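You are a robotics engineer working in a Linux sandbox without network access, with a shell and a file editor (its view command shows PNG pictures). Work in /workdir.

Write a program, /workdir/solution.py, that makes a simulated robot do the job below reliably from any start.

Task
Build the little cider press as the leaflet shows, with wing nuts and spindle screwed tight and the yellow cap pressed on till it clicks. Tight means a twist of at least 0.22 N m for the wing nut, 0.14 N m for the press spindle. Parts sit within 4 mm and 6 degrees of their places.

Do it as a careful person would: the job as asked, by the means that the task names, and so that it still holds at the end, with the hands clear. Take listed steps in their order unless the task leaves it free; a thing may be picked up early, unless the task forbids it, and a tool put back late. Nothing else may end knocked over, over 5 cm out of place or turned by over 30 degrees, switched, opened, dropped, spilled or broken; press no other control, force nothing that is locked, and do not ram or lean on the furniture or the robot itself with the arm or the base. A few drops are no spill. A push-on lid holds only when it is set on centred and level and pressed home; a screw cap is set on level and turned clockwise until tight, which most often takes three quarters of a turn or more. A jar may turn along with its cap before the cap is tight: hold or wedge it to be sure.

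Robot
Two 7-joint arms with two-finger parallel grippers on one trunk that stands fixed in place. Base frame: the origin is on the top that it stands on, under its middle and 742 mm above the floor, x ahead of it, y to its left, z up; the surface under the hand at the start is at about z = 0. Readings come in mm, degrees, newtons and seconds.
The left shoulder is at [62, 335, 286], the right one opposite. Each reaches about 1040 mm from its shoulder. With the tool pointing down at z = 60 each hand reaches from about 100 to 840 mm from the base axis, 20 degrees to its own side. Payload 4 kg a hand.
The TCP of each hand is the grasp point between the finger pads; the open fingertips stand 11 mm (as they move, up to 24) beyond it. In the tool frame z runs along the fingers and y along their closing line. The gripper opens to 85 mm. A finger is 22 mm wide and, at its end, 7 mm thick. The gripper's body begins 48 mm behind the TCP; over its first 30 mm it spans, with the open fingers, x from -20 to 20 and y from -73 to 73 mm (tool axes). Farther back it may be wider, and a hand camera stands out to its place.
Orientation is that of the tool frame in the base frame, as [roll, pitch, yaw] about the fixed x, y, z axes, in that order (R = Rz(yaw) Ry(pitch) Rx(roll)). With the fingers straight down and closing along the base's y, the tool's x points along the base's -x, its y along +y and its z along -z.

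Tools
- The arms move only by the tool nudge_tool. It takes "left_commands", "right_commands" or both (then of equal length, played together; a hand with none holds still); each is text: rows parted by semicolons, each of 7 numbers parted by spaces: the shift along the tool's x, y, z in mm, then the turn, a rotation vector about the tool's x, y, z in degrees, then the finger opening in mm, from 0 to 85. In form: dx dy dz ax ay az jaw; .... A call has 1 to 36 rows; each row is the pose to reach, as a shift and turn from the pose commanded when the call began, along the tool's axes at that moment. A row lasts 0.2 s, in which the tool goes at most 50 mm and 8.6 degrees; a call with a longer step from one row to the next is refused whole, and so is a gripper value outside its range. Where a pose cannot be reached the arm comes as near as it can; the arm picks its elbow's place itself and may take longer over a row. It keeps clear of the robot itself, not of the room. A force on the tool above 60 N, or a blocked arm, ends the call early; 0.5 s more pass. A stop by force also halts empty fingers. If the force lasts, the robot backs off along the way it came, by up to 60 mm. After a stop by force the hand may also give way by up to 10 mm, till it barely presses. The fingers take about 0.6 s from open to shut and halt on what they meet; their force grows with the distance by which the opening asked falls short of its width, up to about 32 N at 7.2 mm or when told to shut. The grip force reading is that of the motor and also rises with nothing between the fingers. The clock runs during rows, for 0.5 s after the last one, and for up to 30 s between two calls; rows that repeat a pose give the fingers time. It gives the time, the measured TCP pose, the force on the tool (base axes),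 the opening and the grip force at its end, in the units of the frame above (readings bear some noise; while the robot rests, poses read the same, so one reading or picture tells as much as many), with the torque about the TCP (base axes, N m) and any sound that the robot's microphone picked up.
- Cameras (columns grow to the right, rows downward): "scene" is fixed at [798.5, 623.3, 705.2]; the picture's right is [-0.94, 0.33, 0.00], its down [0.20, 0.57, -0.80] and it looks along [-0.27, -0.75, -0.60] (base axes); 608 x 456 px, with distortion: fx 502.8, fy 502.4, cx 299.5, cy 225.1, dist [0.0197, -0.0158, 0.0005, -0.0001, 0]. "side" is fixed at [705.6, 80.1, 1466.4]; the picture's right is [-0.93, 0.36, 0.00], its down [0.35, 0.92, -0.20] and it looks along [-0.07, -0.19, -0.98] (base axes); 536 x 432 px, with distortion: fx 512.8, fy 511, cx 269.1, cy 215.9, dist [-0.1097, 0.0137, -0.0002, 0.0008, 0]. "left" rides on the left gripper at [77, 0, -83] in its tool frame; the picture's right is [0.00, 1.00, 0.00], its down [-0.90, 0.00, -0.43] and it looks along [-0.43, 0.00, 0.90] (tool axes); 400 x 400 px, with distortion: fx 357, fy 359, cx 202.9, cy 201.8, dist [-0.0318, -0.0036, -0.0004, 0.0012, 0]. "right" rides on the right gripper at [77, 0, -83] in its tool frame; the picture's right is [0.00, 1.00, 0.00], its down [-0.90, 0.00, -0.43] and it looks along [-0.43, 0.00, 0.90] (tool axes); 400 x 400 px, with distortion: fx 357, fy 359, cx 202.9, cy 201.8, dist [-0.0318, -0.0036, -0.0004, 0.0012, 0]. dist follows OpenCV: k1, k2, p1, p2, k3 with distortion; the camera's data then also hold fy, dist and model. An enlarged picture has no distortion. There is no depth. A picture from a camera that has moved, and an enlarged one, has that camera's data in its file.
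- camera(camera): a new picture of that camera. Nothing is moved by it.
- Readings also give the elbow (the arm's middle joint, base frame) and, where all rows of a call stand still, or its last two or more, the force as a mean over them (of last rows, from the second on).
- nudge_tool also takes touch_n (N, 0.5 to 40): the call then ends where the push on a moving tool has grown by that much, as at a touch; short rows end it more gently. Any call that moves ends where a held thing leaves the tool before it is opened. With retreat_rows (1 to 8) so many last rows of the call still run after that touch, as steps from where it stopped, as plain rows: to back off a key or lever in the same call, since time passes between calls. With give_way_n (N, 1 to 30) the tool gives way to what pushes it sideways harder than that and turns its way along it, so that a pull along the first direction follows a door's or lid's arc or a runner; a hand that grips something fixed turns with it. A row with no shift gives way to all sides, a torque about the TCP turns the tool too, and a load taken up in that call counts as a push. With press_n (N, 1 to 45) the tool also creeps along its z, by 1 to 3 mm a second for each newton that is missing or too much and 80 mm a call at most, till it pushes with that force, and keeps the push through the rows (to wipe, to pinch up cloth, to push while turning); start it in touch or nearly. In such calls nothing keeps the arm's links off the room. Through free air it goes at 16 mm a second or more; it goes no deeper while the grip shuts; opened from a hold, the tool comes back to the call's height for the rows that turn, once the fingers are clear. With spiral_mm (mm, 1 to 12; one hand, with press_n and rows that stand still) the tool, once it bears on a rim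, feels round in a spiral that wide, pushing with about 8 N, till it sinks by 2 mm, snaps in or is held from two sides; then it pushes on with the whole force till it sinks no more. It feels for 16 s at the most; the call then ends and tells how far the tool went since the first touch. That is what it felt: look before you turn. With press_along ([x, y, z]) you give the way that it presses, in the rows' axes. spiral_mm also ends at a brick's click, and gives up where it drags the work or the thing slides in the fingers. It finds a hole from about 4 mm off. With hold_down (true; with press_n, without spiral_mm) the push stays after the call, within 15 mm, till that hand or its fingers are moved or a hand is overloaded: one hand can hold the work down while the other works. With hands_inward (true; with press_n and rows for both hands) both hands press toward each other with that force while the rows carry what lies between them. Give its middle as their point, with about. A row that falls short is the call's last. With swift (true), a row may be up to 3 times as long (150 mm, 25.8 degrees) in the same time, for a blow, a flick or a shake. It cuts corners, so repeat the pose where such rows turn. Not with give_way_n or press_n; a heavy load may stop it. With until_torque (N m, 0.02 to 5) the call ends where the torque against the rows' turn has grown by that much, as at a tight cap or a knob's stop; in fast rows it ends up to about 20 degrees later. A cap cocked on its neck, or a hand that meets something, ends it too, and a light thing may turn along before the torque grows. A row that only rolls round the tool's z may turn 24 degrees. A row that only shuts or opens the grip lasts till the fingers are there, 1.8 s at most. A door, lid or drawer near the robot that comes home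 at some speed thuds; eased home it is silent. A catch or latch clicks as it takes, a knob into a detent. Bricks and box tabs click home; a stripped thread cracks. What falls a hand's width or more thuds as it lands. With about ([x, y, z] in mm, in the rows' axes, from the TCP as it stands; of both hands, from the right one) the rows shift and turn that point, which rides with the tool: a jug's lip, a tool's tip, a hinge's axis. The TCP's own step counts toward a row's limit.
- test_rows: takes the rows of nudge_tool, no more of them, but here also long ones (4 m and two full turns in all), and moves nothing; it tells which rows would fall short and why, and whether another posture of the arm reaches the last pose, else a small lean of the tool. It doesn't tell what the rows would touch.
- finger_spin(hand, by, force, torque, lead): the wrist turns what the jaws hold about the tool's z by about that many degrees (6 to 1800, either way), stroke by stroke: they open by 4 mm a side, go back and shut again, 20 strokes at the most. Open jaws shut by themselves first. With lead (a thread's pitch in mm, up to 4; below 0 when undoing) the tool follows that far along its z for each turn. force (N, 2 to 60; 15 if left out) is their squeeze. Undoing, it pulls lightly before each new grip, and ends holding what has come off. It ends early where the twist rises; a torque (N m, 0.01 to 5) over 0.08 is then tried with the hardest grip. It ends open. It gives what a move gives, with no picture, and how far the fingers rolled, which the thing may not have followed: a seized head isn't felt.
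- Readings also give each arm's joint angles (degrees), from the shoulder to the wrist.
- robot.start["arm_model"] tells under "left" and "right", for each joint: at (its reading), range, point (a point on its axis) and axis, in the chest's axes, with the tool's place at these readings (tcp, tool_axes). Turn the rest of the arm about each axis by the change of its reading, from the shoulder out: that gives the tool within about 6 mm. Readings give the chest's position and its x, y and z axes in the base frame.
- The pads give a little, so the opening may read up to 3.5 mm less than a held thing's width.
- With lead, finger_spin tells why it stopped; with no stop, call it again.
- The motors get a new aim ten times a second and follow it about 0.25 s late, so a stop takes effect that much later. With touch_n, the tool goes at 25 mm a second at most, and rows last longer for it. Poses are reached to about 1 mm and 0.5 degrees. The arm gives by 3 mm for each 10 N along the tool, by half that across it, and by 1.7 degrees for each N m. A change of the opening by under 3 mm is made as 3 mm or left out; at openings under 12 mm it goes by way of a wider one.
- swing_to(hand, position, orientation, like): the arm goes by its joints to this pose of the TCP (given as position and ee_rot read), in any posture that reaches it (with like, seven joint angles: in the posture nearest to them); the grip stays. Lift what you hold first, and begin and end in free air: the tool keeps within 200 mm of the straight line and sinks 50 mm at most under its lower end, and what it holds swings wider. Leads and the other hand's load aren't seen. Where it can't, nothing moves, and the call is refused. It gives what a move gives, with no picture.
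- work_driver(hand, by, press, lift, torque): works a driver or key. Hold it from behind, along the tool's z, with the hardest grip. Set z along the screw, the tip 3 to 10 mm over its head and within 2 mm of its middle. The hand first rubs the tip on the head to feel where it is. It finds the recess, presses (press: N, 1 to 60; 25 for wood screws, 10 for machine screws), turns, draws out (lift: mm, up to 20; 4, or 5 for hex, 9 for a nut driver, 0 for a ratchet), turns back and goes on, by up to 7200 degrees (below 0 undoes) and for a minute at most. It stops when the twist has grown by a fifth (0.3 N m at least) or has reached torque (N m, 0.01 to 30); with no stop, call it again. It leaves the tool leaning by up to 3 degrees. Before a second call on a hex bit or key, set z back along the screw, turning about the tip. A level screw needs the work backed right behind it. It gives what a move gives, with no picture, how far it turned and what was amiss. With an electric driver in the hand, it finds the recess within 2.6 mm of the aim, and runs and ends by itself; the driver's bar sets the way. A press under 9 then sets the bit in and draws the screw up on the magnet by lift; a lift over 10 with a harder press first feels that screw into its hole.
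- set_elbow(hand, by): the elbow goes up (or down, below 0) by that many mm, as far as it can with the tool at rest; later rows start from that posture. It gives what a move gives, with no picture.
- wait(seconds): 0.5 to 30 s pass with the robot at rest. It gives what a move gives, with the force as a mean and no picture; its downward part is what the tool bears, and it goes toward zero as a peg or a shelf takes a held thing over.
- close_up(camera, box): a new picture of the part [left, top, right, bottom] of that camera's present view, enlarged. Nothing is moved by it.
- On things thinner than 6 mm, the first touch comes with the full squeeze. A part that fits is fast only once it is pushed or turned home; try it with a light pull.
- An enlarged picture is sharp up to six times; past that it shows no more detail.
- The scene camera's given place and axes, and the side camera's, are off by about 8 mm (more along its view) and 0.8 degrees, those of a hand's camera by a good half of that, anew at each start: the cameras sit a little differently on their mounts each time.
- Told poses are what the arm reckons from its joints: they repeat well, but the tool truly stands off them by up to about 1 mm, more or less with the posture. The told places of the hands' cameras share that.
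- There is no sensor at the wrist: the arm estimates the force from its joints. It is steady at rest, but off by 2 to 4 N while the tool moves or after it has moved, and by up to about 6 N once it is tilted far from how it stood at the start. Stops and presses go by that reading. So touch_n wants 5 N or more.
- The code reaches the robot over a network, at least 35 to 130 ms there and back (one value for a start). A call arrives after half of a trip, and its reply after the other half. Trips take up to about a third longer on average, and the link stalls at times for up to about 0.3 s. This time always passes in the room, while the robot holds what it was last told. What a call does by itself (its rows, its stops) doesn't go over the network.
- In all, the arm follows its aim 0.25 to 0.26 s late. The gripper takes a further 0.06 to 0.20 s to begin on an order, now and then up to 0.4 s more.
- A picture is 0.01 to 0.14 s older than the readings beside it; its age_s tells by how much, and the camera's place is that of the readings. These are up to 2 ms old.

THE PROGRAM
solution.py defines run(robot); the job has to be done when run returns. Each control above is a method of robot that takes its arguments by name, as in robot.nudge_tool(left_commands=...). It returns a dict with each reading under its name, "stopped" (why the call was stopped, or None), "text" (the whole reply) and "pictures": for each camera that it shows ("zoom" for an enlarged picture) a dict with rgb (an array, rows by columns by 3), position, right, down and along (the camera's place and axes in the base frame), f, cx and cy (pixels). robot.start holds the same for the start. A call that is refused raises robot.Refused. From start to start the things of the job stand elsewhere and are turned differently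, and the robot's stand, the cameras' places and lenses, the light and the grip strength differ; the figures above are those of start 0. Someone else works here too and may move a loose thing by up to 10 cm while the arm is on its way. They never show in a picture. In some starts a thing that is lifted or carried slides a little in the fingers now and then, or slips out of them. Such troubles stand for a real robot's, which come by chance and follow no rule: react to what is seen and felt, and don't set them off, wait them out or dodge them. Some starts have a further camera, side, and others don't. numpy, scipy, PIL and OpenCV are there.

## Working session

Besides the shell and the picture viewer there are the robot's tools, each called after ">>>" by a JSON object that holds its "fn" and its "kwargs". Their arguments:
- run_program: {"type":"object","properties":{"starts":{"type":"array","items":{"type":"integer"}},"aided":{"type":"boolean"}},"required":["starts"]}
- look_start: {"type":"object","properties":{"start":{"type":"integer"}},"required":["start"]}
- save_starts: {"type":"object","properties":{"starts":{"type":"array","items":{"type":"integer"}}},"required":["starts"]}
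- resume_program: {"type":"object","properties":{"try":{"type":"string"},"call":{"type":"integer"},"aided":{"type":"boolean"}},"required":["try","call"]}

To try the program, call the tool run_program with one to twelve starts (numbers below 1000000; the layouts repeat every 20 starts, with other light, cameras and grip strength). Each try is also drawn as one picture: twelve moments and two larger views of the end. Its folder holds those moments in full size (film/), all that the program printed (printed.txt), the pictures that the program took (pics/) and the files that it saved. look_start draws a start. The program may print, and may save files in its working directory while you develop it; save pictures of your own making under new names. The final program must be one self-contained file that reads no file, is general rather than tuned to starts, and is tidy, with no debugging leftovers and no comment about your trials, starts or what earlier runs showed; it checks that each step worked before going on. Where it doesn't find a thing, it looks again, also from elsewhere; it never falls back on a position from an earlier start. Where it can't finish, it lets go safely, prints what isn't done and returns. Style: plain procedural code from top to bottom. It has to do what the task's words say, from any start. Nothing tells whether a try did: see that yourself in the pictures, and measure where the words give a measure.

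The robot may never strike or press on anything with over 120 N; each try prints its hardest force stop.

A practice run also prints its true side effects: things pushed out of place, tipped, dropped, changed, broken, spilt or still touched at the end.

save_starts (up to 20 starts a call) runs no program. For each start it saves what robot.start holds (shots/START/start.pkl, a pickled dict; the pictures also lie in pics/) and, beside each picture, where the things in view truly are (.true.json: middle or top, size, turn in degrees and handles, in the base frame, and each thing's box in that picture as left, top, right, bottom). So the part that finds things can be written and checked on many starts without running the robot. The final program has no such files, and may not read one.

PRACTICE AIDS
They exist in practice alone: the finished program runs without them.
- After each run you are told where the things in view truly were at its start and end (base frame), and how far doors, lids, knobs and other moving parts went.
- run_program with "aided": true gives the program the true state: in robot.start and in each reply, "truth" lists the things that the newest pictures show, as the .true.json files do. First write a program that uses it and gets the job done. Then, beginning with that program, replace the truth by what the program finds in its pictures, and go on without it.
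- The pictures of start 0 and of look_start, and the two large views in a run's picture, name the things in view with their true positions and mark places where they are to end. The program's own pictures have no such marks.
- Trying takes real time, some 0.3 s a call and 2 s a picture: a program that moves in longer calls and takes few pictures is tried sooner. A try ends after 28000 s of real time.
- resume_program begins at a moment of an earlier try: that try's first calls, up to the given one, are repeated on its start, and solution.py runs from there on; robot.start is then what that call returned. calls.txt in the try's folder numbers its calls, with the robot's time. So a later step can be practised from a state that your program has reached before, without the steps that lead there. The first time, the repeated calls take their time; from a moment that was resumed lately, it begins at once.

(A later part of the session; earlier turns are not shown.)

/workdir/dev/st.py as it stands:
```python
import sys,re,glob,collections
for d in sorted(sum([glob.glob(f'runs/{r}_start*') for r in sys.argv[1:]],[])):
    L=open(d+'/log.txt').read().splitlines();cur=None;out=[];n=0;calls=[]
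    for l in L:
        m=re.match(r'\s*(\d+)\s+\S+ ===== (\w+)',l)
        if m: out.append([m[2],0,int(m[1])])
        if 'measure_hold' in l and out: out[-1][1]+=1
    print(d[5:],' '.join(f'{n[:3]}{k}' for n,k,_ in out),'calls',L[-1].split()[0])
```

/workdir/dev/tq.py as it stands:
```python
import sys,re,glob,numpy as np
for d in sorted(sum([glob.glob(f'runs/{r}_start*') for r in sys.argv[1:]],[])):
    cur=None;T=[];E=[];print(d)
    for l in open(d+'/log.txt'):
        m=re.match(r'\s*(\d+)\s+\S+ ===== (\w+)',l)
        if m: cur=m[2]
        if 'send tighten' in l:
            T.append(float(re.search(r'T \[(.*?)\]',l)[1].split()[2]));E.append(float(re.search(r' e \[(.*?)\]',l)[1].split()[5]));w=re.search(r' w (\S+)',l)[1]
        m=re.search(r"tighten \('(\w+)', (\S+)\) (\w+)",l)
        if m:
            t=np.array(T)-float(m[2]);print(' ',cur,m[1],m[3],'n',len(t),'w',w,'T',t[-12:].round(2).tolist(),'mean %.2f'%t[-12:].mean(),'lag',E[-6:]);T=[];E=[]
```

```bash
cd /workdir; ls; ls runs | tail -20; python3 dev/tq.py 027 | cut -c1-260; python3 dev/st.py 027 | cut -c1-260
```

```text
dev
old
pics
runs
shots
solution.py
src
start0
023_start9
024_start12
024_start14
024_start16
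024_start17
024_start18
024_start19
024_start8
024_start9
025_start8
026_start8
027_start20
027_start21
027_start22
027_start23
027_start25
027_start26
027_start27
027_start28
027_start29
runs/027_start20
  nut right True n 10 w 19.6 T [0.22, -0.01, -0.12, -0.04, 0.05, 0.28, 0.38, 0.44, 0.36, 0.74] mean 0.23 lag [-0.3, -0.5, -0.9, -0.9, -0.9, -1.1]
  nut right True n 10 w 19.6 T [0.04, 0.07, 0.12, 0.16, 0.07, 0.3, 0.22, 0.44, 0.44, 0.55] mean 0.24 lag [0.2, -0.6, -0.5, -0.8, -1.1, -1.2]
  spindle right False n 24 w 12.0 T [-0.01, 0.08, 0.18, 0.08, 0.08, 0.08, 0.16, 0.08, 0.01, 0.08, 0.02, 0.05] mean 0.07 lag [0.1, -0.1, -0.2, -0.0, -0.1, -0.1]
  spindle right True n 1 w 12.3 T [0.78] mean 0.78 lag [-1.3]
runs/027_start21
  nut right True n 10 w 20.9 T [0.05, -0.04, 0.04, -0.12, -0.17, 0.11, 0.11, 0.08, 0.28, 0.93] mean 0.13 lag [0.1, -0.3, -0.6, -0.5, -1.0, -1.9]
  nut right True n 10 w 20.5 T [0.02, -0.05, -0.03, -0.16, 0.0, 0.12, 0.2, 0.2, 0.37, 0.74] mean 0.14 lag [-0.1, -0.3, -0.5, -0.4, -0.9, -1.2]
  spindle right True n 6 w 14.1 T [0.22, 0.25, 0.3, 0.3, 0.27, 0.21] mean 0.26 lag [-0.5, -0.7, -0.6, -0.7, -0.4, -0.6]
runs/027_start22
  nut left True n 8 w 19.2 T [0.1, 0.06, 0.06, -0.08, 0.02, 0.44, 0.48, 0.51] mean 0.20 lag [-0.4, -0.0, -0.0, -0.8, -0.9, -1.1]
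  nut right True n 11 w 19.6 T [-0.08, -0.04, -0.3, -0.06, 0.04, 0.22, 0.17, 0.33, 0.24, 0.54, 0.45] mean 0.14 lag [-0.5, -1.1, -1.0, -0.9, -1.3, -1.1]
  spindle right True n 4 w 12.7 T [0.18, 0.19, 0.27, 0.61] mean 0.31 lag [-0.5, -0.6, -1.0, -1.6]
runs/027_start23
  nut left True n 10 w 19.9 T [0.06, 0.04, 0.16, -0.02, -0.11, 0.12, 0.22, 0.1, 0.36, 0.86] mean 0.18 lag [0.1, -0.1, -0.3, -0.4, -0.8, -1.3]
  nut right True n 21 w 20.3 T [-0.08, -0.12, 0.04, 0.24, 0.08, 0.2, 0.14, 0.04, 0.34, 0.43, 0.34, 0.9] mean 0.21 lag [-0.4, -0.5, -0.6, -0.8, -0.8, -1.2]
  spindle left True n 4 w 12.7 T [0.3, 0.26, 0.47, 0.53] mean 0.39 lag [-0.5, -0.6, -0.6, -0.5]
runs/027_start25
  nut left True n 12 w 19.9 T [0.1, -0.12, -0.03, -0.02, -0.12, 0.08, 0.37, 0.32, 0.44, 0.47, 0.46, 0.74] mean 0.22 lag [-0.7, -0.5, -0.8, -1.0, -0.9, -1.4]
  nut right True n 10 w 19.9 T [0.14, 0.12, 0.03, -0.03, 0.12, 0.28, 0.43, 0.21, 0.48, 0.76] mean 0.25 lag [-0.3, -0.5, -0.5, -0.6, -1.0, -1.1]
  spindle left True n 4 w 13.2 T [0.2, 0.3, 0.51, 0.45] mean 0.36 lag [-0.7, -0.8, -1.3, -1.0]
runs/027_start26
  nut left True n 10 w 19.9 T [-0.04, -0.27, -0.12, -0.21, 0.0, 0.34, 0.34, 0.11, 0.55, 0.52] mean 0.12 lag [0.2, -0.4, -0.7, -0.4, -1.0, -1.4]
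  nut right False n 24 w 19.9 T [0.02, 0.0, 0.02, -0.1, 0.05, -0.08, 0.07, -0.09, 0.21, 0.03, -0.01, -0.08] mean 0.00 lag [-0.1, -0.2, -0.2, -0.3, -0.2, -0.3]
  nut right True n 11 w 19.9 T [0.01, -0.12, 0.01, -0.2, -0.1, 0.15, 0.11, 0.17, 0.25, 0.56, 0.64] mean 0.13 lag [-0.4, -1.0, -0.7, -1.0, -1.5, -1.7]
  spindle left True n 9 w 12.9 T [0.08, 0.14, 0.08, 0.08, 0.16, 0.16, 0.34, 0.37, 0.7] mean 0.24 lag [-0.3, -0.3, -0.2, -0.5, -0.5, -0.9]
runs/027_start27
  nut right True n 10 w 19.5 T [0.2, 0.04, 0.1, -0.01, -0.05, 0.28, 0.47, 0.19, 0.54, 0.61] mean 0.24 lag [-0.2, -0.4, -0.9, -0.5, -0.8, -0.9]
  nut right True n 10 w 19.5 T [0.08, -0.04, -0.17, -0.11, 0.03, 0.18, 0.41, 0.16, 0.49, 0.69] mean 0.17 lag [-0.1, -0.5, -0.9, -0.9, -1.2, -1.5]
  spindle right True n 3 w 12.5 T [0.34, 0.23, 0.62] mean 0.40 lag [-0.8, -0.6, -1.3]
runs/027_start28
  nut left True n 10 w 21.3 T [-0.08, -0.15, 0.06, -0.06, -0.08, 0.16, 0.12, 0.12, 0.26, 0.82] mean 0.12 lag [0.2, -0.3, -0.2, -0.3, -0.5, -1.4]
  nut right True n 21 w 20.4 T [-0.06, 0.01, 0.05, 0.03, 0.24, 0.19, 0.16, 0.23, 0.16, 0.32, 0.4, 0.63] mean 0.20 lag [-0.3, -0.6, -0.7, -0.7, -1.0, -1.4]
  spindle left True n 5 w 13.7 T [0.19, 0.35, 0.39, 0.34, 0.31] mean 0.32 lag [-0.9, -0.7, -0.7, -1.0, -0.6]
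runs/027_start29
  nut right True n 10 w 19.9 T [0.02, -0.18, -0.24, -0.23, -0.23, 0.09, 0.38, 0.33, 0.34, 0.87] mean 0.11 lag [0.0, -0.2, -0.4, -0.3, -0.6, -1.1]
  nut right True n 12 w 19.6 T [0.19, 0.25, 0.08, -0.01, 0.0, 0.24, 0.25, 0.28, 0.18, 0.31, 0.52, 0.61] mean 0.24 lag [-0.9, -0.6, -0.8, -1.1, -1.3, -1.5]
  spindle right False n 24 w 12.0 T [0.05, 0.11, 0.12, 0.15, 0.02, -0.08, 0.04, 0.09, 0.05, 0.01, 0.07, 0.12] mean 0.06 lag [-0.1, -0.4, -0.3, -0.4, -0.0, -0.4]
  spindle right True n 4 w 13.1 T [0.3, 0.14, 0.56, 0.46] mean 0.36 lag [-0.5, -0.6, -1.0, -1.0]
027_start20 sta1 sta1 sta1 sta1 sta1 sta1 sta1 sta1 sta1 sta1 hoo1 pla1 blo1 bea1 nut1 nut1 spi1 han1 cap7 calls 874
027_start21 sta1 sta1 sta1 sta1 sta1 sta1 sta1 sta1 sta1 sta1 hoo1 pla1 blo0 blo1 bea1 nut1 nut1 spi1 han1 cap3 calls 843
027_start22 sta1 sta1 sta1 sta1 sta1 sta2 sta1 sta1 sta1 sta1 hoo1 pla0 pla1 blo0 blo1 bea1 nut1 nut1 nut1 spi1 han1 cap1 calls 903
027_start23 sta1 sta1 sta1 sta1 sta1 sta1 sta1 sta1 sta1 sta1 hoo1 pla1 blo1 bea1 nut1 nut1 spi1 han1 cap1 calls 808
027_start25 sta1 sta1 sta1 sta1 sta1 sta1 sta1 sta1 sta1 sta1 hoo1 pla1 blo1 bea1 nut1 nut1 spi1 han5 cap3 calls 834
027_start26 sta1 sta1 sta1 sta1 sta1 sta1 sta1 sta1 sta1 sta1 hoo1 pla1 blo1 bea1 nut1 nut1 spi0 spi1 han1 cap1 calls 878
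027_start27 sta3 sta1 sta1 sta1 sta1 sta1 sta1 sta1 sta1 sta1 hoo1 pla1 blo1 bea1 nut1 nut1 spi0 spi1 han1 cap1 calls 813
027_start28 sta1 sta1 sta1 sta1 sta1 sta1 sta1 sta1 sta1 sta1 hoo1 pla1 blo1 bea1 nut1 nut1 spi1 han1 cap1 calls 808
027_start29 sta0 sta1 sta1 sta1 sta1 sta1 sta1 sta1 sta1 sta1 sta0 sta1 hoo1 pla1 blo1 bea1 nut2 nut1 spi1 han1 cap1 calls 914
```

```bash
cd /workdir; wc -l src/*; cat src/70_steps*
```

```text
  141 src/10_head.py
  216 src/20_shapes.py
  218 src/30_vision.py
  290 src/40_motion.py
  261 src/50_find.py
  306 src/60_handle.py
  190 src/70_steps.py
 1622 total
# ---------------------------------------------------------------- making a part fast
# Each of these takes the hand that let the part go and the part's home, and gives its place in the press's frame.

def see_home(hand, name, home):
    """Looks whether a part that only has to be put in its place is home."""
    press, radius = state[hand]["press"], SHAPES[name]["radius"] + 10
    goal = press @ home
    middle = middle_of(name, goal) + [0, 0, SHAPES[name]["height"] / 5]
    for count in (0, 3) if name in ("stave", "handle") else (2, 3):
        views = look_around(hand, middle, radius, count, 10) if count else [look(hand, middle, radius)]
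        place = locate(views, hand, name, goal, -2, PARTS[name]["mouth"] / 2 + 5) if views else None
        if place is not None and np.abs(six_of(inv(raised(goal, 1 if name == "plate" else -0.7)) @ place)).max() < 3.7:
            return inv(press) @ pose(*place[:2, 3], goal[2, 3], yaw_of(place))
    raise Trouble(f"the {name} is not home")


def roll(hand, angle, jaw, **options):
    """Turns the tool about its own axis, clockwise from above."""
    start, count = state[hand]["aim"], int(abs(angle) / 23) + 1
    return send(hand, [start @ pose(yaw=angle * (k + 1) / count) for k in range(count)], jaw, **options)


def tighten(hand, name, idle):
    """Grips a seated part and turns it on in small steps. Tells whether the twist rose to one of the thread's limits,
    or so far that the part prises the fingers open, which takes about 0.3 N m on the spindle's square."""
    arm, thread, readings = state[hand], THREADS[name], []
    set_jaw(hand, 0)
    width, narrowest = thread["seated"][0], arm["width"]
    for _ in range(24) if holds(hand, width) else ():
        send(hand, [arm["aim"] @ pose(yaw=2)] + [arm["aim"] @ pose(yaw=4)] * 3)
        readings.append(arm["torque"][2] - idle)
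        narrowest = min(narrowest, arm["width"])
        if arm["width"] > max(width, narrowest) + 1.5 or any(
                len(readings) >= count and np.mean(readings[-count:]) >= mean for count, mean in thread["limits"]):
            return True
    return False


def spin_down(hand, name, height):
    """Turns a part that stands so high on its thread in fast half turns, till the twist rises or it must be down.
    Gives the twists that were read while it ran free."""
    arm, thread, idle = state[hand], THREADS[name], []
    (width, opening, _), (x, y, z) = thread["loose"], arm["aim"][:3, 3] - [0, 0, max(0, height)]
    while True:
        set_jaw(hand, 0)
        angle = wrist_turn(hand, arm["aim"]) + 90
        height -= angle / 360 * thread["lead"]
        if not holds(hand, width) or roll(hand, angle, 0, until_torque=thread["alarm"])["stopped"] or height < -0.6:
            return idle
        idle.append(arm["torque"][2])
        set_jaw(hand, opening)
        roll(hand, -180, opening)
        glide(hand, downward(x, y, z + max(0, height), heading(arm["aim"])))


def screw_down(hand, name, home):
    """Screws a nut or the spindle from the start of its thread down to its seat, grips it anew and tightens it."""
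    hand = use(nearest_hand(state[hand]["press"] @ home))
    arm, thing, thread = state[hand], SHAPES[name], THREADS[name]
    goal, idle, stage = arm["press"] @ home, [0.0], "loose"
    for _ in range(12):
        travel(hand, downward(*goal[:2, 3], goal[2, 3] + thing["height"] + 60, azimuth(hand, goal) + 60), thread["loose"][1])
        view = look(hand, middle_of(name, goal) + [0, 0, 5 + thing["height"] / 5], thing["radius"] + 10)
        place = locate([view], hand, name, goal, -1, 12)
        if place is None or gap(place, goal) > 2.5 or tilt_of(place) > 6:
            raise Trouble(f"the {name} is not on its thread")
        height = place[2, 3] - goal[2, 3]
        stage = stage if height < 2 else "loose"
        if stage == "tight":
            return inv(arm["press"]) @ pose(*place[:2, 3], goal[2, 3], yaw_of(place))
        width, opening, hold = thread[stage]
        tools = [downward(*place[:2, 3], goal[2, 3] + max(0, height) + hold + fingertips(width), yaw_of(place) + yaw)
                 for yaw in range(0, 360, thing["period"])]
        tool = min(tools, key=lambda tool: abs(wrist_turn(hand, tool) - 30))
        glide(hand, raised(tool, 25), opening)
        there = feel(hand, tool)
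        if there and stage == "loose":
            idle += spin_down(hand, name, height)
            stage = "seated"
        elif there:
            stage = "tight" if tighten(hand, name, np.median(idle)) else "loose"
        let_go(hand, opening, 30)
    raise Failure(f"the {name} does not come tight")


def clicked():
    return "snap" in state["sounds"] or "click" in state["sounds"]


def press_on(hand, name, home):
    """Pushes the cap down with the shut fingertips, step by step, till it clicks; it may have done so as it was set on."""
    hand = use(nearest_hand(state[hand]["press"] @ home))
    arm, thing = state[hand], SHAPES[name]
    goal = arm["press"] @ home
    for pushes in itertools.count():
        travel(hand, downward(*goal[:2, 3], goal[2, 3] + thing["height"] + 70, azimuth(hand, goal)), 48)
        place = locate([look(hand, middle_of(name, goal), thing["radius"] + 10)], hand, name, goal, -1, 8)
        if place is None or gap(place, goal) > 2.5:
            raise Trouble(f"the {name} is not on the spindle")
        if clicked():
            return home
        if pushes == 2:
            raise Failure(f"the {name} did not click")
        target = downward(*place[:2, 3], goal[2, 3] + thing["height"] + fingertips(0), heading(arm["aim"]))
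        glide(hand, raised(target, 25), 0)
        glide(hand, raised(target, 10))
        idle = arm["force"][2]
        feel(hand, raised(target, -10), 6)
        for _ in range(30):
            if clicked() or arm["force"][2] - idle > 50 or send(hand, [raised(arm["aim"], -1), *[raised(arm["aim"], -2)] * 3])["stopped"]:
                break
        lift(hand, arm["pose"][2, 3] - arm["aim"][2, 3] + 40)


# ---------------------------------------------------------------- the job

def homes(name, centre, yaw=0.0, cost=0.0):
    """The goals at which a part is home on the upright through a pose, at all the yaws that serve."""
    period = 30 if name == "nut" else SHAPES[name]["period"] or 30
    return [(cost, pose(*centre[:2, 3], PARTS[name]["home"], yaw + turn)) for turn in range(0, 360, period)]


def mount(name, goals, make_fast=see_home):
    """Fetches a part, sets it in at one of the goals and makes it fast. Gives its place in the press's frame."""
    failed = []
    for _ in range(14):
        try:
            for hand in HANDS:
                set_down(hand, goals)
            guess = whereabouts(name)
            if guess is None:
                break
            hand = fetch(name, guess, goals, failed)
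            arm = state[hand]
            goal = best_goal(hand, name, arm["pinch"], arm["grip"], goals)[1]
            if goal is None:
                raise Trouble(f"the {name} needs another grip")
            state["sounds"] = ""
            insert(hand, goal)
            state["trail"] = middle_of(name, goal)
            place = make_fast(hand, name, inv(arm["press"]) @ goal)
            state.update(trail=None, built=state["built"] + [(name, place)])
            return place
        except Trouble as trouble:
            print(f"Trying again: {trouble}.")
    raise Failure(f"the {name} could not be mounted")


def build(done):
    centre = np.eye(4)
    find_press()
    survey()
    sockets = [pose(yaw=yaw) @ pose(STAVE_RADIUS, yaw=90) for yaw in (180, 216, 252, 144, 288, 108, 324, 0, 72, 36)]
    while sockets:
        stave = mount("stave", [goal for rank, socket in enumerate(sockets) for goal in homes("stave", socket, yaw_of(socket), 4 * rank)])
        sockets = [socket for socket in sockets if gap(socket, stave) > 10]
    done.append("staves")
    mount("hoop", homes("hoop", centre))
    done.append("hoop")
    plate = mount("plate", homes("plate", centre))
    done.append("plate")
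    mount("block", homes("block", plate))
    done.append("block")
    beam = mount("beam", homes("beam", centre))
    done.append("beam")
    for post in (pose(-POST_RADIUS), pose(POST_RADIUS)):
        mount("nut", homes("nut", post), screw_down)
    done.append("wing nuts")
    spindle = mount("spindle", homes("spindle", beam, 2), screw_down)
    done.append("spindle")
    mount("handle", homes("handle", spindle, wrapped(yaw_of(spindle), 90)))
    done.append("handle")
    mount("cap", homes("cap", spindle), press_on)
    done.append("cap")


def run(robot):
    begin(robot)
    done = []
    try:
        build(done)
    except (Failure, robot.Refused) as trouble:
        print(f"Stopped: {trouble}.")
    for step, hand in itertools.product((set_down, park), HANDS):
        try:
            step(hand)
        except (Trouble, robot.Refused) as trouble:
            print(f"The {hand} hand could not clear up: {trouble}.")
    left = [step for step in ("staves", "hoop", "plate", "block", "beam", "wing nuts", "spindle", "handle", "cap") if step not in done]
    print("Not done: " + ", ".join(left) + "." if left else "The press is built.")
```

```bash
cd /workdir; cat src/10_head.py src/40_motion.py
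```

```text
"""Builds the little cider press in the leaflet's order.

Poses are 4 x 4 matrices in the base frame, in mm. Parts are found by matching the edges of their
shapes in the hand cameras' pictures; those cameras are first calibrated on the press's own floor.
The press's frame has x through the posts and y pointing away from the robot.
"""
import contextlib
import functools
import itertools

import cv2
import numpy as np
from scipy.optimize import least_squares
from scipy.spatial import ConvexHull
from scipy.spatial.distance import cdist
from scipy.spatial.transform import Rotation

inv = np.linalg.inv
norm = np.linalg.norm

HANDS = ("left", "right")
SHOULDER = {"left": np.array([62.0, 335.0, 286.0]), "right": np.array([62.0, -335.0, 286.0])}
PARK = {"left": (440.0, 490.0, 335.0), "right": (440.0, -490.0, 335.0)}
UPPER_ARM, FOREARM, HAND_LENGTH, REACH, STEEPEST_LEAN = 421.0, 314.0, 310.0, 722.0, 57.0
BARRED = 1000
MOST_SEARCHES = 36

# Heights above the table, and radii about the press's axis.
BOARD, FLOOR, SHOULDERS, BEAM_TOP, POST_TOP, LEAFLET_TOP = 12.0, 58.0, 170.0, 190.0, 204.0, 285.0
STAVE_RADIUS, POST_RADIUS, HOOP_RADIUS = 60.0, 108.0, 65.0

# The parts in the leaflet's order: how many there are, the height of the underside when it is home, how far
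# above that the part first meets the press (mouth), and how far down it must be before it is let go (rest).
PARTS = {name: dict(zip(("count", "home", "mouth", "rest"), values)) for name, values in {
    "stave": (10, 38, 20, 16),
    "hoop": (1, 123.3, 20, 15),
    "plate": (1, FLOOR, 89, 4),
    "block": (1, 72, 44, 4),
    "beam": (1, SHOULDERS, 34, 4),
    "nut": (2, BEAM_TOP, 14, 11.5),
    "spindle": (1, 134.5, 55.5, 14),
    "handle": (1, 206, 24, 4),
    "cap": (1, 220.2, 10, 6),
}.items()}

# Where the fingers can pinch a part, the best way first: the yaw across the pinch, the width, the opening to come
# with, the fingertips' height, and the faces that the pads meet (half their length, 0 if round; bottom; top).
PINCHES = {name: [dict(zip(("yaw", "width", "opening", "hold", "length", "low", "high"), way)) for way in ways] for name, ways in {
    "stave": [(90, 30, 46, 93, 6, 0, 105), (0, 12, 28, 93, 15, 0, 105)],
    "hoop": [(0, 15, 40, 11, 8, 0, 23)],
    "plate": [(0, 16, 44, 36, 0, 12, 54)],
    "block": [(0, 40, 64, 34, 34, 0, 53), (90, 68, 84, 34, 20, 0, 53)],
    "beam": [(0, 34, 60, 3, 128, 0, 20)],
    "nut": [(0, 20, 44, 2.5, 1, 0, 12), (90, 43, 60, 9, 1.5, 10, 21), (69, 42, 58, 1, 2, 13, 22), (111, 42, 58, 1, 2, 13, 22)],
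    "spindle": [(0, 32, 58, 59.5, 0, 55.5, 71.5)],
    "handle": [(0, 24, 50, 2.5, 16, 0, 14)],
    "cap": [(0, 22, 48, 2, 0, 0, 14)],
}.items()}
REVERSIBLE = ("stave", "beam", "handle")

# The tilts and spins at which the small parts come to rest. On its side, a nut has one wing tip on the ground.
RESTS = {"nut": ((0, 0), (90, 69), (90, 111), (180, 0)), "cap": ((0, 0), (90, 0), (180, 0))}

# For screwing: the thread's lead; the twist in N m that ends the fast strokes; when it is tight, as counts of last
# readings with their mean; and the width, opening and fingertips' height of the pinch while it is loose and once it
# is seated. The pads may slip on the spindle's round head, so it is tightened by its square.
THREADS = {
    "nut": {"lead": 1.5, "alarm": 0.35, "limits": ((1, 0.7), (2, 0.48)), "loose": (20, 62, 2.5), "seated": (20, 62, 2.5)},
    "spindle": {"lead": 1.75, "alarm": 0.28, "limits": ((1, 0.65), (2, 0.42), (5, 0.3)), "loose": (32, 46, 59.5), "seated": (12, 34, 74.5)},
}

state = {}


class Failure(Exception):
    """A step cannot be done."""


class Trouble(Failure):
    """A step did not work, and may be tried again."""


# ---------------------------------------------------------------- poses

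def pose(x=0.0, y=0.0, z=0.0, yaw=0.0, pitch=0.0, roll=0.0):
    angles = np.radians([yaw, pitch, roll])
    (cy, cp, cr), (sy, sp, sr) = np.cos(angles), np.sin(angles)
    return np.array([[cy * cp, cy * sp * sr - sy * cr, cy * sp * cr + sy * sr, x],
                     [sy * cp, sy * sp * sr + cy * cr, sy * sp * cr - cy * sr, y],
                     [-sp, cp * sr, cp * cr, z],
                     [0, 0, 0, 1]])


def twist(six):
    """The pose given by a shift and a rotation vector in degrees."""
    matrix = np.eye(4)
    matrix[:3, :3] = cv2.Rodrigues(np.radians(six[3:]))[0]
    matrix[:3, 3] = six[:3]
    return matrix


def six_of(matrix):
    return np.r_[matrix[:3, 3], Rotation.from_matrix(matrix[:3, :3]).as_rotvec(degrees=True)]


def angle_between(a, b):
    return np.degrees(np.arccos(np.clip(a @ b / (norm(a) * norm(b) + 1e-9), -1, 1)))


def yaw_of(matrix):
    return np.degrees(np.arctan2(-matrix[0, 1], matrix[1, 1]))


def tilt_of(matrix):
    return np.degrees(np.arccos(np.clip(matrix[2, 2], -1, 1)))


def wrapped(angle, period=360.0):
    return (angle + period / 2) % period - period / 2


def moved(matrix, points):
    return points @ matrix[:3, :3].T + matrix[:3, 3]


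def raised(matrix, height):
    return pose(z=height) @ matrix


def gap(a, b):
    """The level distance between two poses."""
    return norm(a[:2, 3] - b[:2, 3])


def downward(x, y, z, yaw):
    """A tool pose with the fingers straight down and the camera on the side that yaw points to."""
    return pose(x, y, z, yaw, roll=180)


def heading(tool):
    return wrapped(yaw_of(tool) + 180)
# ---------------------------------------------------------------- what is known

def note(reply):
    """Keeps the readings of a reply."""
    state["sounds"] += str(reply.get("heard", ""))
    for hand in HANDS:
        if hand + "_position" in reply:
            roll, pitch, yaw = reply[hand + "_ee_rot"]
            state[hand].update(pose=pose(*reply[hand + "_position"], yaw, pitch, roll), width=reply[hand + "_width"],
                               force=np.array(reply.get(hand + "_mean force", reply[hand + "_contact_force"])),
                               torque=np.array(reply[hand + "_ft_torque"]), joints=reply[hand + "_joint angles"])
    return reply


def begin(robot):
    """built and shunned are in the press's frame, which each arm reckons a little differently.
    found holds the loose parts' places, and trail the point where a part that went astray was last."""
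    state.clear()
    state.update(robot=robot, sounds="", built=[], shunned=[], found={name: [] for name in PARTS}, stands=[], trail=None,
                 searches=0, left={}, right={})
    note(robot.start)
    for hand in HANDS:
        arm, lens = state[hand], make_view(robot.start["pictures"][hand])
        mount = inv(arm["pose"]) @ lens["pose"]
        arm.update({"aim": arm["pose"], "jaw": 85, "load": None, "lens": lens, "mount": mount, "told mount": mount})


def standing(hand):
    """The press as far as it is built."""
    return [(body_of(name), state[hand]["press"] @ place) for name, place in state["built"]]


def fixed_things(hand):
    return standing(hand) + [(body_of(name), state[hand]["press"] @ place) for name, place in state["shunned"]]


def loose_parts():
    return [(body_of(name), place) for name, places in state["found"].items() for place in places]


def missing(name):
    """How many parts of a kind are at no known place."""
    in_work = [built for built, _ in state["built"]] + [state[hand]["load"] for hand in HANDS]
    return PARTS[name]["count"] - in_work.count(name) - len(state["found"][name])


def headway():
    """How high things may stand whose places are not known."""
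    if not state["built"]:
        return LEAFLET_TOP
    return BOARD + max([25] + [SHAPES[name]["height"] for name in PARTS if missing(name)])


def points_of(things):
    return np.vstack([np.zeros((0, 3))] + [moved(place, thing["points"]) for thing, place in things])


def held_pose(hand):
    return state[hand]["pose"] @ inv(state[hand]["grip"])


def check_load(hand):
    arm, name = state[hand], state[hand]["load"]
    if name and arm["width"] < 2:
        arm["load"], state["trail"] = None, middle_of(name, held_pose(hand))
        raise Trouble(f"the {name} slipped out of the fingers")


# ---------------------------------------------------------------- what the arms can do

def azimuth(hand, place):
    x, y = place[:2, 3] - SHOULDER[hand][:2]
    return np.degrees(np.arctan2(y, x))


def wrist_offset(hand, tool):
    return tool[:3, 3] - HAND_LENGTH * tool[:3, 2] - SHOULDER[hand]


def headroom(hand, tool):
    """How much higher than this pose the tool can go."""
    x, y, z = wrist_offset(hand, tool)
    return max(0.0, np.sqrt(max(0.0, REACH ** 2 - x * x - y * y)) - z)


def wrist_angles(hand, tool):
    """About how far the last three joints are from their middles at this pose, with the elbow up."""
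    x, y, z = wrist_offset(hand, tool)
    stretch = norm([x, y, z])
    bend = np.arccos(np.clip((FOREARM ** 2 + stretch ** 2 - UPPER_ARM ** 2) / (2 * FOREARM * stretch), -1, 1))
    turn = pose(yaw=np.degrees(np.arctan2(y, x)), pitch=np.degrees(np.arccos(z / stretch) + bend)).T @ tool
    return np.degrees([np.arctan2(turn[1, 2], turn[0, 2]), np.arccos(np.clip(turn[2, 2], -1, 1)), np.arctan2(turn[2, 1], turn[2, 0])])


def wrist_turn(hand, tool):
    return wrist_angles(hand, tool)[2]


def strain(hand, tool):
    """A cost that grows with the tool's lean and towards the limits of the arm, and is BARRED beyond them."""
    offset, lean = wrist_offset(hand, tool), 180 - tilt_of(tool)
    crossing = (offset + SHOULDER[hand])[1] * (1 if hand == "right" else -1)
    if lean > STEEPEST_LEAN or not 265 < norm(offset) < REACH or norm(offset[:2]) < 150 or offset[0] < 30 or crossing > 100 + offset[0] * 0.6:
        return BARRED
    swing, bend, turn = np.abs(wrist_angles(hand, tool))
    if swing > 120 or not 15 < bend < 110 or turn > 158:
        return BARRED
    return (2 * (lean > 4) + lean / 8 + max(0, norm(offset) - 660, 340 - norm(offset)) / 12
            + (max(0, turn - 70) + max(0, swing - 50)) / 25 + max(0, turn - 135) / 2 + max(0, crossing - 150) / 20)


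def nearest_hand(place):
    return min(HANDS, key=lambda hand: strain(hand, downward(*place[:2, 3], 230, azimuth(hand, place)))
               + norm(place[:2, 3] - SHOULDER[hand][:2]) / 1000)


# ---------------------------------------------------------------- moving

def send(hand, poses, jaw=None, **options):
    """Moves the tool through the poses, and keeps track of where it is commanded to be. Gives the reply."""
    arm = state[hand]
    jaw = arm["jaw"] if jaw is None else jaw
    text = "; ".join(" ".join(f"{value:.3f}" for value in [*six_of(inv(arm["aim"]) @ step), jaw]) for step in poses)
    reply = note(state["robot"].nudge_tool(**{hand + "_commands": text}, **options))
    aim, way = poses[-1], poses[-1][:3, 3] - arm["aim"][:3, 3]
    if reply["stopped"] and "touch_n" in options:
        aim = pose(*way * (way @ (arm["pose"] - aim)[:3, 3]) / (way @ way)) @ aim
    elif reply["stopped"] or np.abs(six_of(inv(aim) @ arm["pose"])[3:]).max() > 4:
        aim = arm["pose"]
    arm.update(aim=aim, jaw=jaw)
    check_load(hand)
    return reply


def between(start, end, step=45.0):
    """Poses along the straight way, the last of them the end."""
    change = six_of(inv(start) @ end)
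    count = int(max(norm(change[:3]) / step, norm(change[3:]) / 8)) + 1
    return [start @ twist(change * (k + 1) / count) for k in range(count)]


def follow(hand, poses, jaw=None):
    """Moves through free air, where the readings of the arm at rest also tell how true the kept aim is."""
    arm = state[hand]
    while poses:
        poses = between(arm["aim"], poses[0]) + poses[1:]
        reply = send(hand, poses[:21], jaw)
        if np.abs(six_of(inv(arm["aim"]) @ arm["pose"])).max() > 1.5:
            note(state["robot"].wait(seconds=0.7))
        error, poses = six_of(inv(arm["aim"]) @ arm["pose"]), poses[21:]
        arm["aim"] = arm["aim"] @ twist(error * (1.0 if np.abs(error).max() > 1.5 else 0.3))
        if reply["stopped"]:
            raise Trouble(f"the {hand} hand was {reply['stopped']}")


def glide(hand, target, jaw=None, step=45.0):
    follow(hand, between(state[hand]["aim"], target, step), jaw)


def lift(hand, height):
    glide(hand, raised(state[hand]["aim"], np.clip(height, 0, headroom(hand, state[hand]["aim"]))), step=25)


def feel(hand, target, force=8):
    """Goes slowly to the target. Tells whether it got there without touching anything."""
    poses = between(state[hand]["aim"], target, 4.5)
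    return not any(send(hand, poses[first:first + 36], touch_n=force)["stopped"] for first in range(0, len(poses), 36))


def set_jaw(hand, jaw):
    send(hand, [state[hand]["aim"]] * 2, jaw)


def clear_heights(hand, way):
    """For each tool pose of a way, the height at which the hand and its load pass over what may be under them."""
    arm, body = state[hand], hand_shape(12, 85)["points"][::3]
    if arm["load"]:
        body = np.r_[body, moved(inv(arm["grip"]), SHAPES[arm["load"]]["points"][::2])]
    tops, least = points_of(fixed_things(hand) + loose_parts() + state["stands"]), headway()
    tops, heights = tops[tops[:, 2] > least], []
    for tool in way:
        points = moved(tool, body)
        under = np.where(cdist(points[:, :2], tops[:, :2]) < 32, tops[:, 2], 0).max(axis=1, initial=least)
        heights.append(tool[2, 3] + max(0.0, np.max(under + 18 - points[:, 2])))
    return np.minimum(np.maximum.accumulate(heights), np.maximum.accumulate(heights[::-1])[::-1])


def arched(hand, way):
    """The way raised to clear what is under it, as far as the arm can."""
    return [raised(tool, min(height - tool[2, 3], headroom(hand, tool))) for tool, height in zip(way, clear_heights(hand, way))]


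def carrying_way(hand, way):
    """Of a way and some that bow to its sides, the one that keeps the load lowest and over the board."""
    options, side = [], np.cross((way[-1] - way[0])[:3, 3], [0, 0, 1])
    for bow in (0, -0.15, 0.15, -0.3, 0.3):
        bowed = arched(hand, [pose(*side * bow * np.sin(share)) @ tool for tool, share in zip(way, np.linspace(0, np.pi, len(way)))])
        _, outward, heights = moved(inv(state[hand]["press"]), np.array(bowed)[:, :3, 3]).T
        if bow == 0 or max(strain(hand, tool) for tool in bowed) < BARRED:
            options.append((heights.mean() + 50 * abs(bow) + 2 * max(0, np.abs(outward - 50).max() - 130), bowed))
    return min(options, key=lambda option: option[0])[1]


def travel(hand, target, jaw=None):
    """Goes up, across above everything on the way, and down to the target; with a load it goes gently."""
    arm = state[hand]
    start, joint = arm["aim"], arm["joints"][6] * (1 if hand == "right" else -1)
    swing = wrist_turn(hand, target) - joint - wrapped(wrist_turn(hand, start) - joint) + azimuth(hand, target) - azimuth(hand, start)
    swing += wrapped(heading(target) - heading(start) - swing)
    first, last = (six_of(inv(downward(*end[:3, 3], heading(end))) @ end) for end in (start, target))
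    shares = np.linspace(0, 1, int(max(gap(start, target) / (17 if arm["load"] else 30), (abs(swing) + norm(last - first)) / 7)) + 2)
    way = [downward(*(start + share * (target - start))[:3, 3], heading(start) + share * swing) @ twist(first + share * (last - first))
           for share in shares]
    poses = [start]
    for tool in (carrying_way if arm["load"] else arched)(hand, way) + [target]:
        poses += between(poses[-1], tool, 25 if arm["load"] else 45)
    follow(hand, poses[1:], jaw)
    if np.abs(six_of(inv(target) @ arm["pose"])).max() > 4:
        glide(hand, target)
    if np.abs(six_of(inv(target) @ arm["pose"])).max() > 6:
        raise Trouble(f"the {hand} hand did not get to {target[:3, 3].round()}")


def is_parked(hand):
    return norm(state[hand]["pose"][:3, 3] - PARK[hand]) < 10


def park(hand):
    if not is_parked(hand):
        travel(hand, downward(*PARK[hand], azimuth(hand, pose(*PARK[hand]))), None if state[hand]["load"] else 85)


def use(hand):
    """Gets the other hand out of the way, and unwinds this one's arm if it nears the ends of its joints."""
    arm = state[hand]
    park(HANDS[1 - HANDS.index(hand)])
    if (max(abs(arm["joints"][k]) for k in (0, 2, 4)) > 115 or arm["joints"][1] < -25) and not arm["load"]:
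        park(hand)
        lift(hand, 60)
        tool = raised(arm["aim"], 10)
        plain = [azimuth(hand, tool) * (1 if hand == "right" else -1), 15, 0, 75, 0, 90, 0]
        note(state["robot"].swing_to(hand=hand, position=tool[:3, 3].tolist(), orientation=[180, 0, heading(tool)], like=plain))
        arm["aim"] = arm["pose"]
    return hand


# ---------------------------------------------------------------- looking

def look(hand, point=None, radius=None):
    """A view from the hand's camera, enlarged to the radius about a point if one is given."""
    arm = state[hand]
    note(state["robot"].wait(seconds=0.5))
    size = arm["lens"]["rgb"].shape[0]
    corner, side = np.zeros(2), size
    if point is not None:
        view = dict(arm["lens"], pose=arm["pose"] @ arm["mount"])
        side = int(np.clip(2 * arm["lens"]["f"] * radius / norm(point - view["pose"][:3, 3]), size / 6, size))
        corner = np.clip(project(view, point) - side / 2, 0, size - side)
    left, top = corner.astype(int).tolist()
    view = make_view(state["robot"].close_up(camera=hand, box=[left, top, left + side, top + side])["pictures"]["zoom"])
    tool = view["pose"] @ inv(arm["told mount"])
    tool[:3, 3] = arm["pose"][:3, 3]
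    view.update(tool=tool, pose=tool @ arm["mount"], fingers=[(finger_shape(arm["width"]), tool)])
    return view


def viewpoint(hand, point, yaw, distance, lean=0.0):
    """The tool pose from which the camera looks at a point; a lean turns the view towards straight down."""
    tool = downward(0, 0, 0, yaw) @ pose(pitch=lean)
    camera = tool @ state[hand]["mount"]
    tool[:3, 3] = point - camera[:3, 3] - distance * camera[:3, 2]
    return tool


def look_around(hand, point, radius, count, lean=0):
    """Up to count views of what lies within the radius of a point, from sides as far apart as the arm can manage."""
    tools, views, things = [], [], fixed_things(hand) + loose_parts()
    for turn in (-115, -80, -40, 0, 40, 80, 115):
        options = (viewpoint(hand, point, azimuth(hand, pose(*point)) + turn, max(2 * radius, 230) + farther, lean + more)
                   for farther in (0, 70, 140) for more in (0, 12, -12, 24))
        options = [tool for tool in options if strain(hand, tool) < BARRED and abs(wrist_turn(hand, tool)) < 140
                   and lowest_of_hand(tool) > headway() and clearance(hand_shape(12, 85), tool, things) > 12]
        if options:
            tools.append(min(options, key=lambda tool: hidden(point[None], (tool @ state[hand]["mount"])[:3, 3], standing(hand))[0]))
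    tools.sort(key=lambda tool: wrist_turn(hand, tool) * np.sign(-wrist_turn(hand, state[hand]["aim"]) or 1))
    for k in np.unique(np.linspace(0, len(tools) - 1, count).round().astype(int)) if tools else ():
        with contextlib.suppress(Trouble):
            travel(use(hand), tools[k], 85)
            views.append(look(hand, point, radius))
    return views
```

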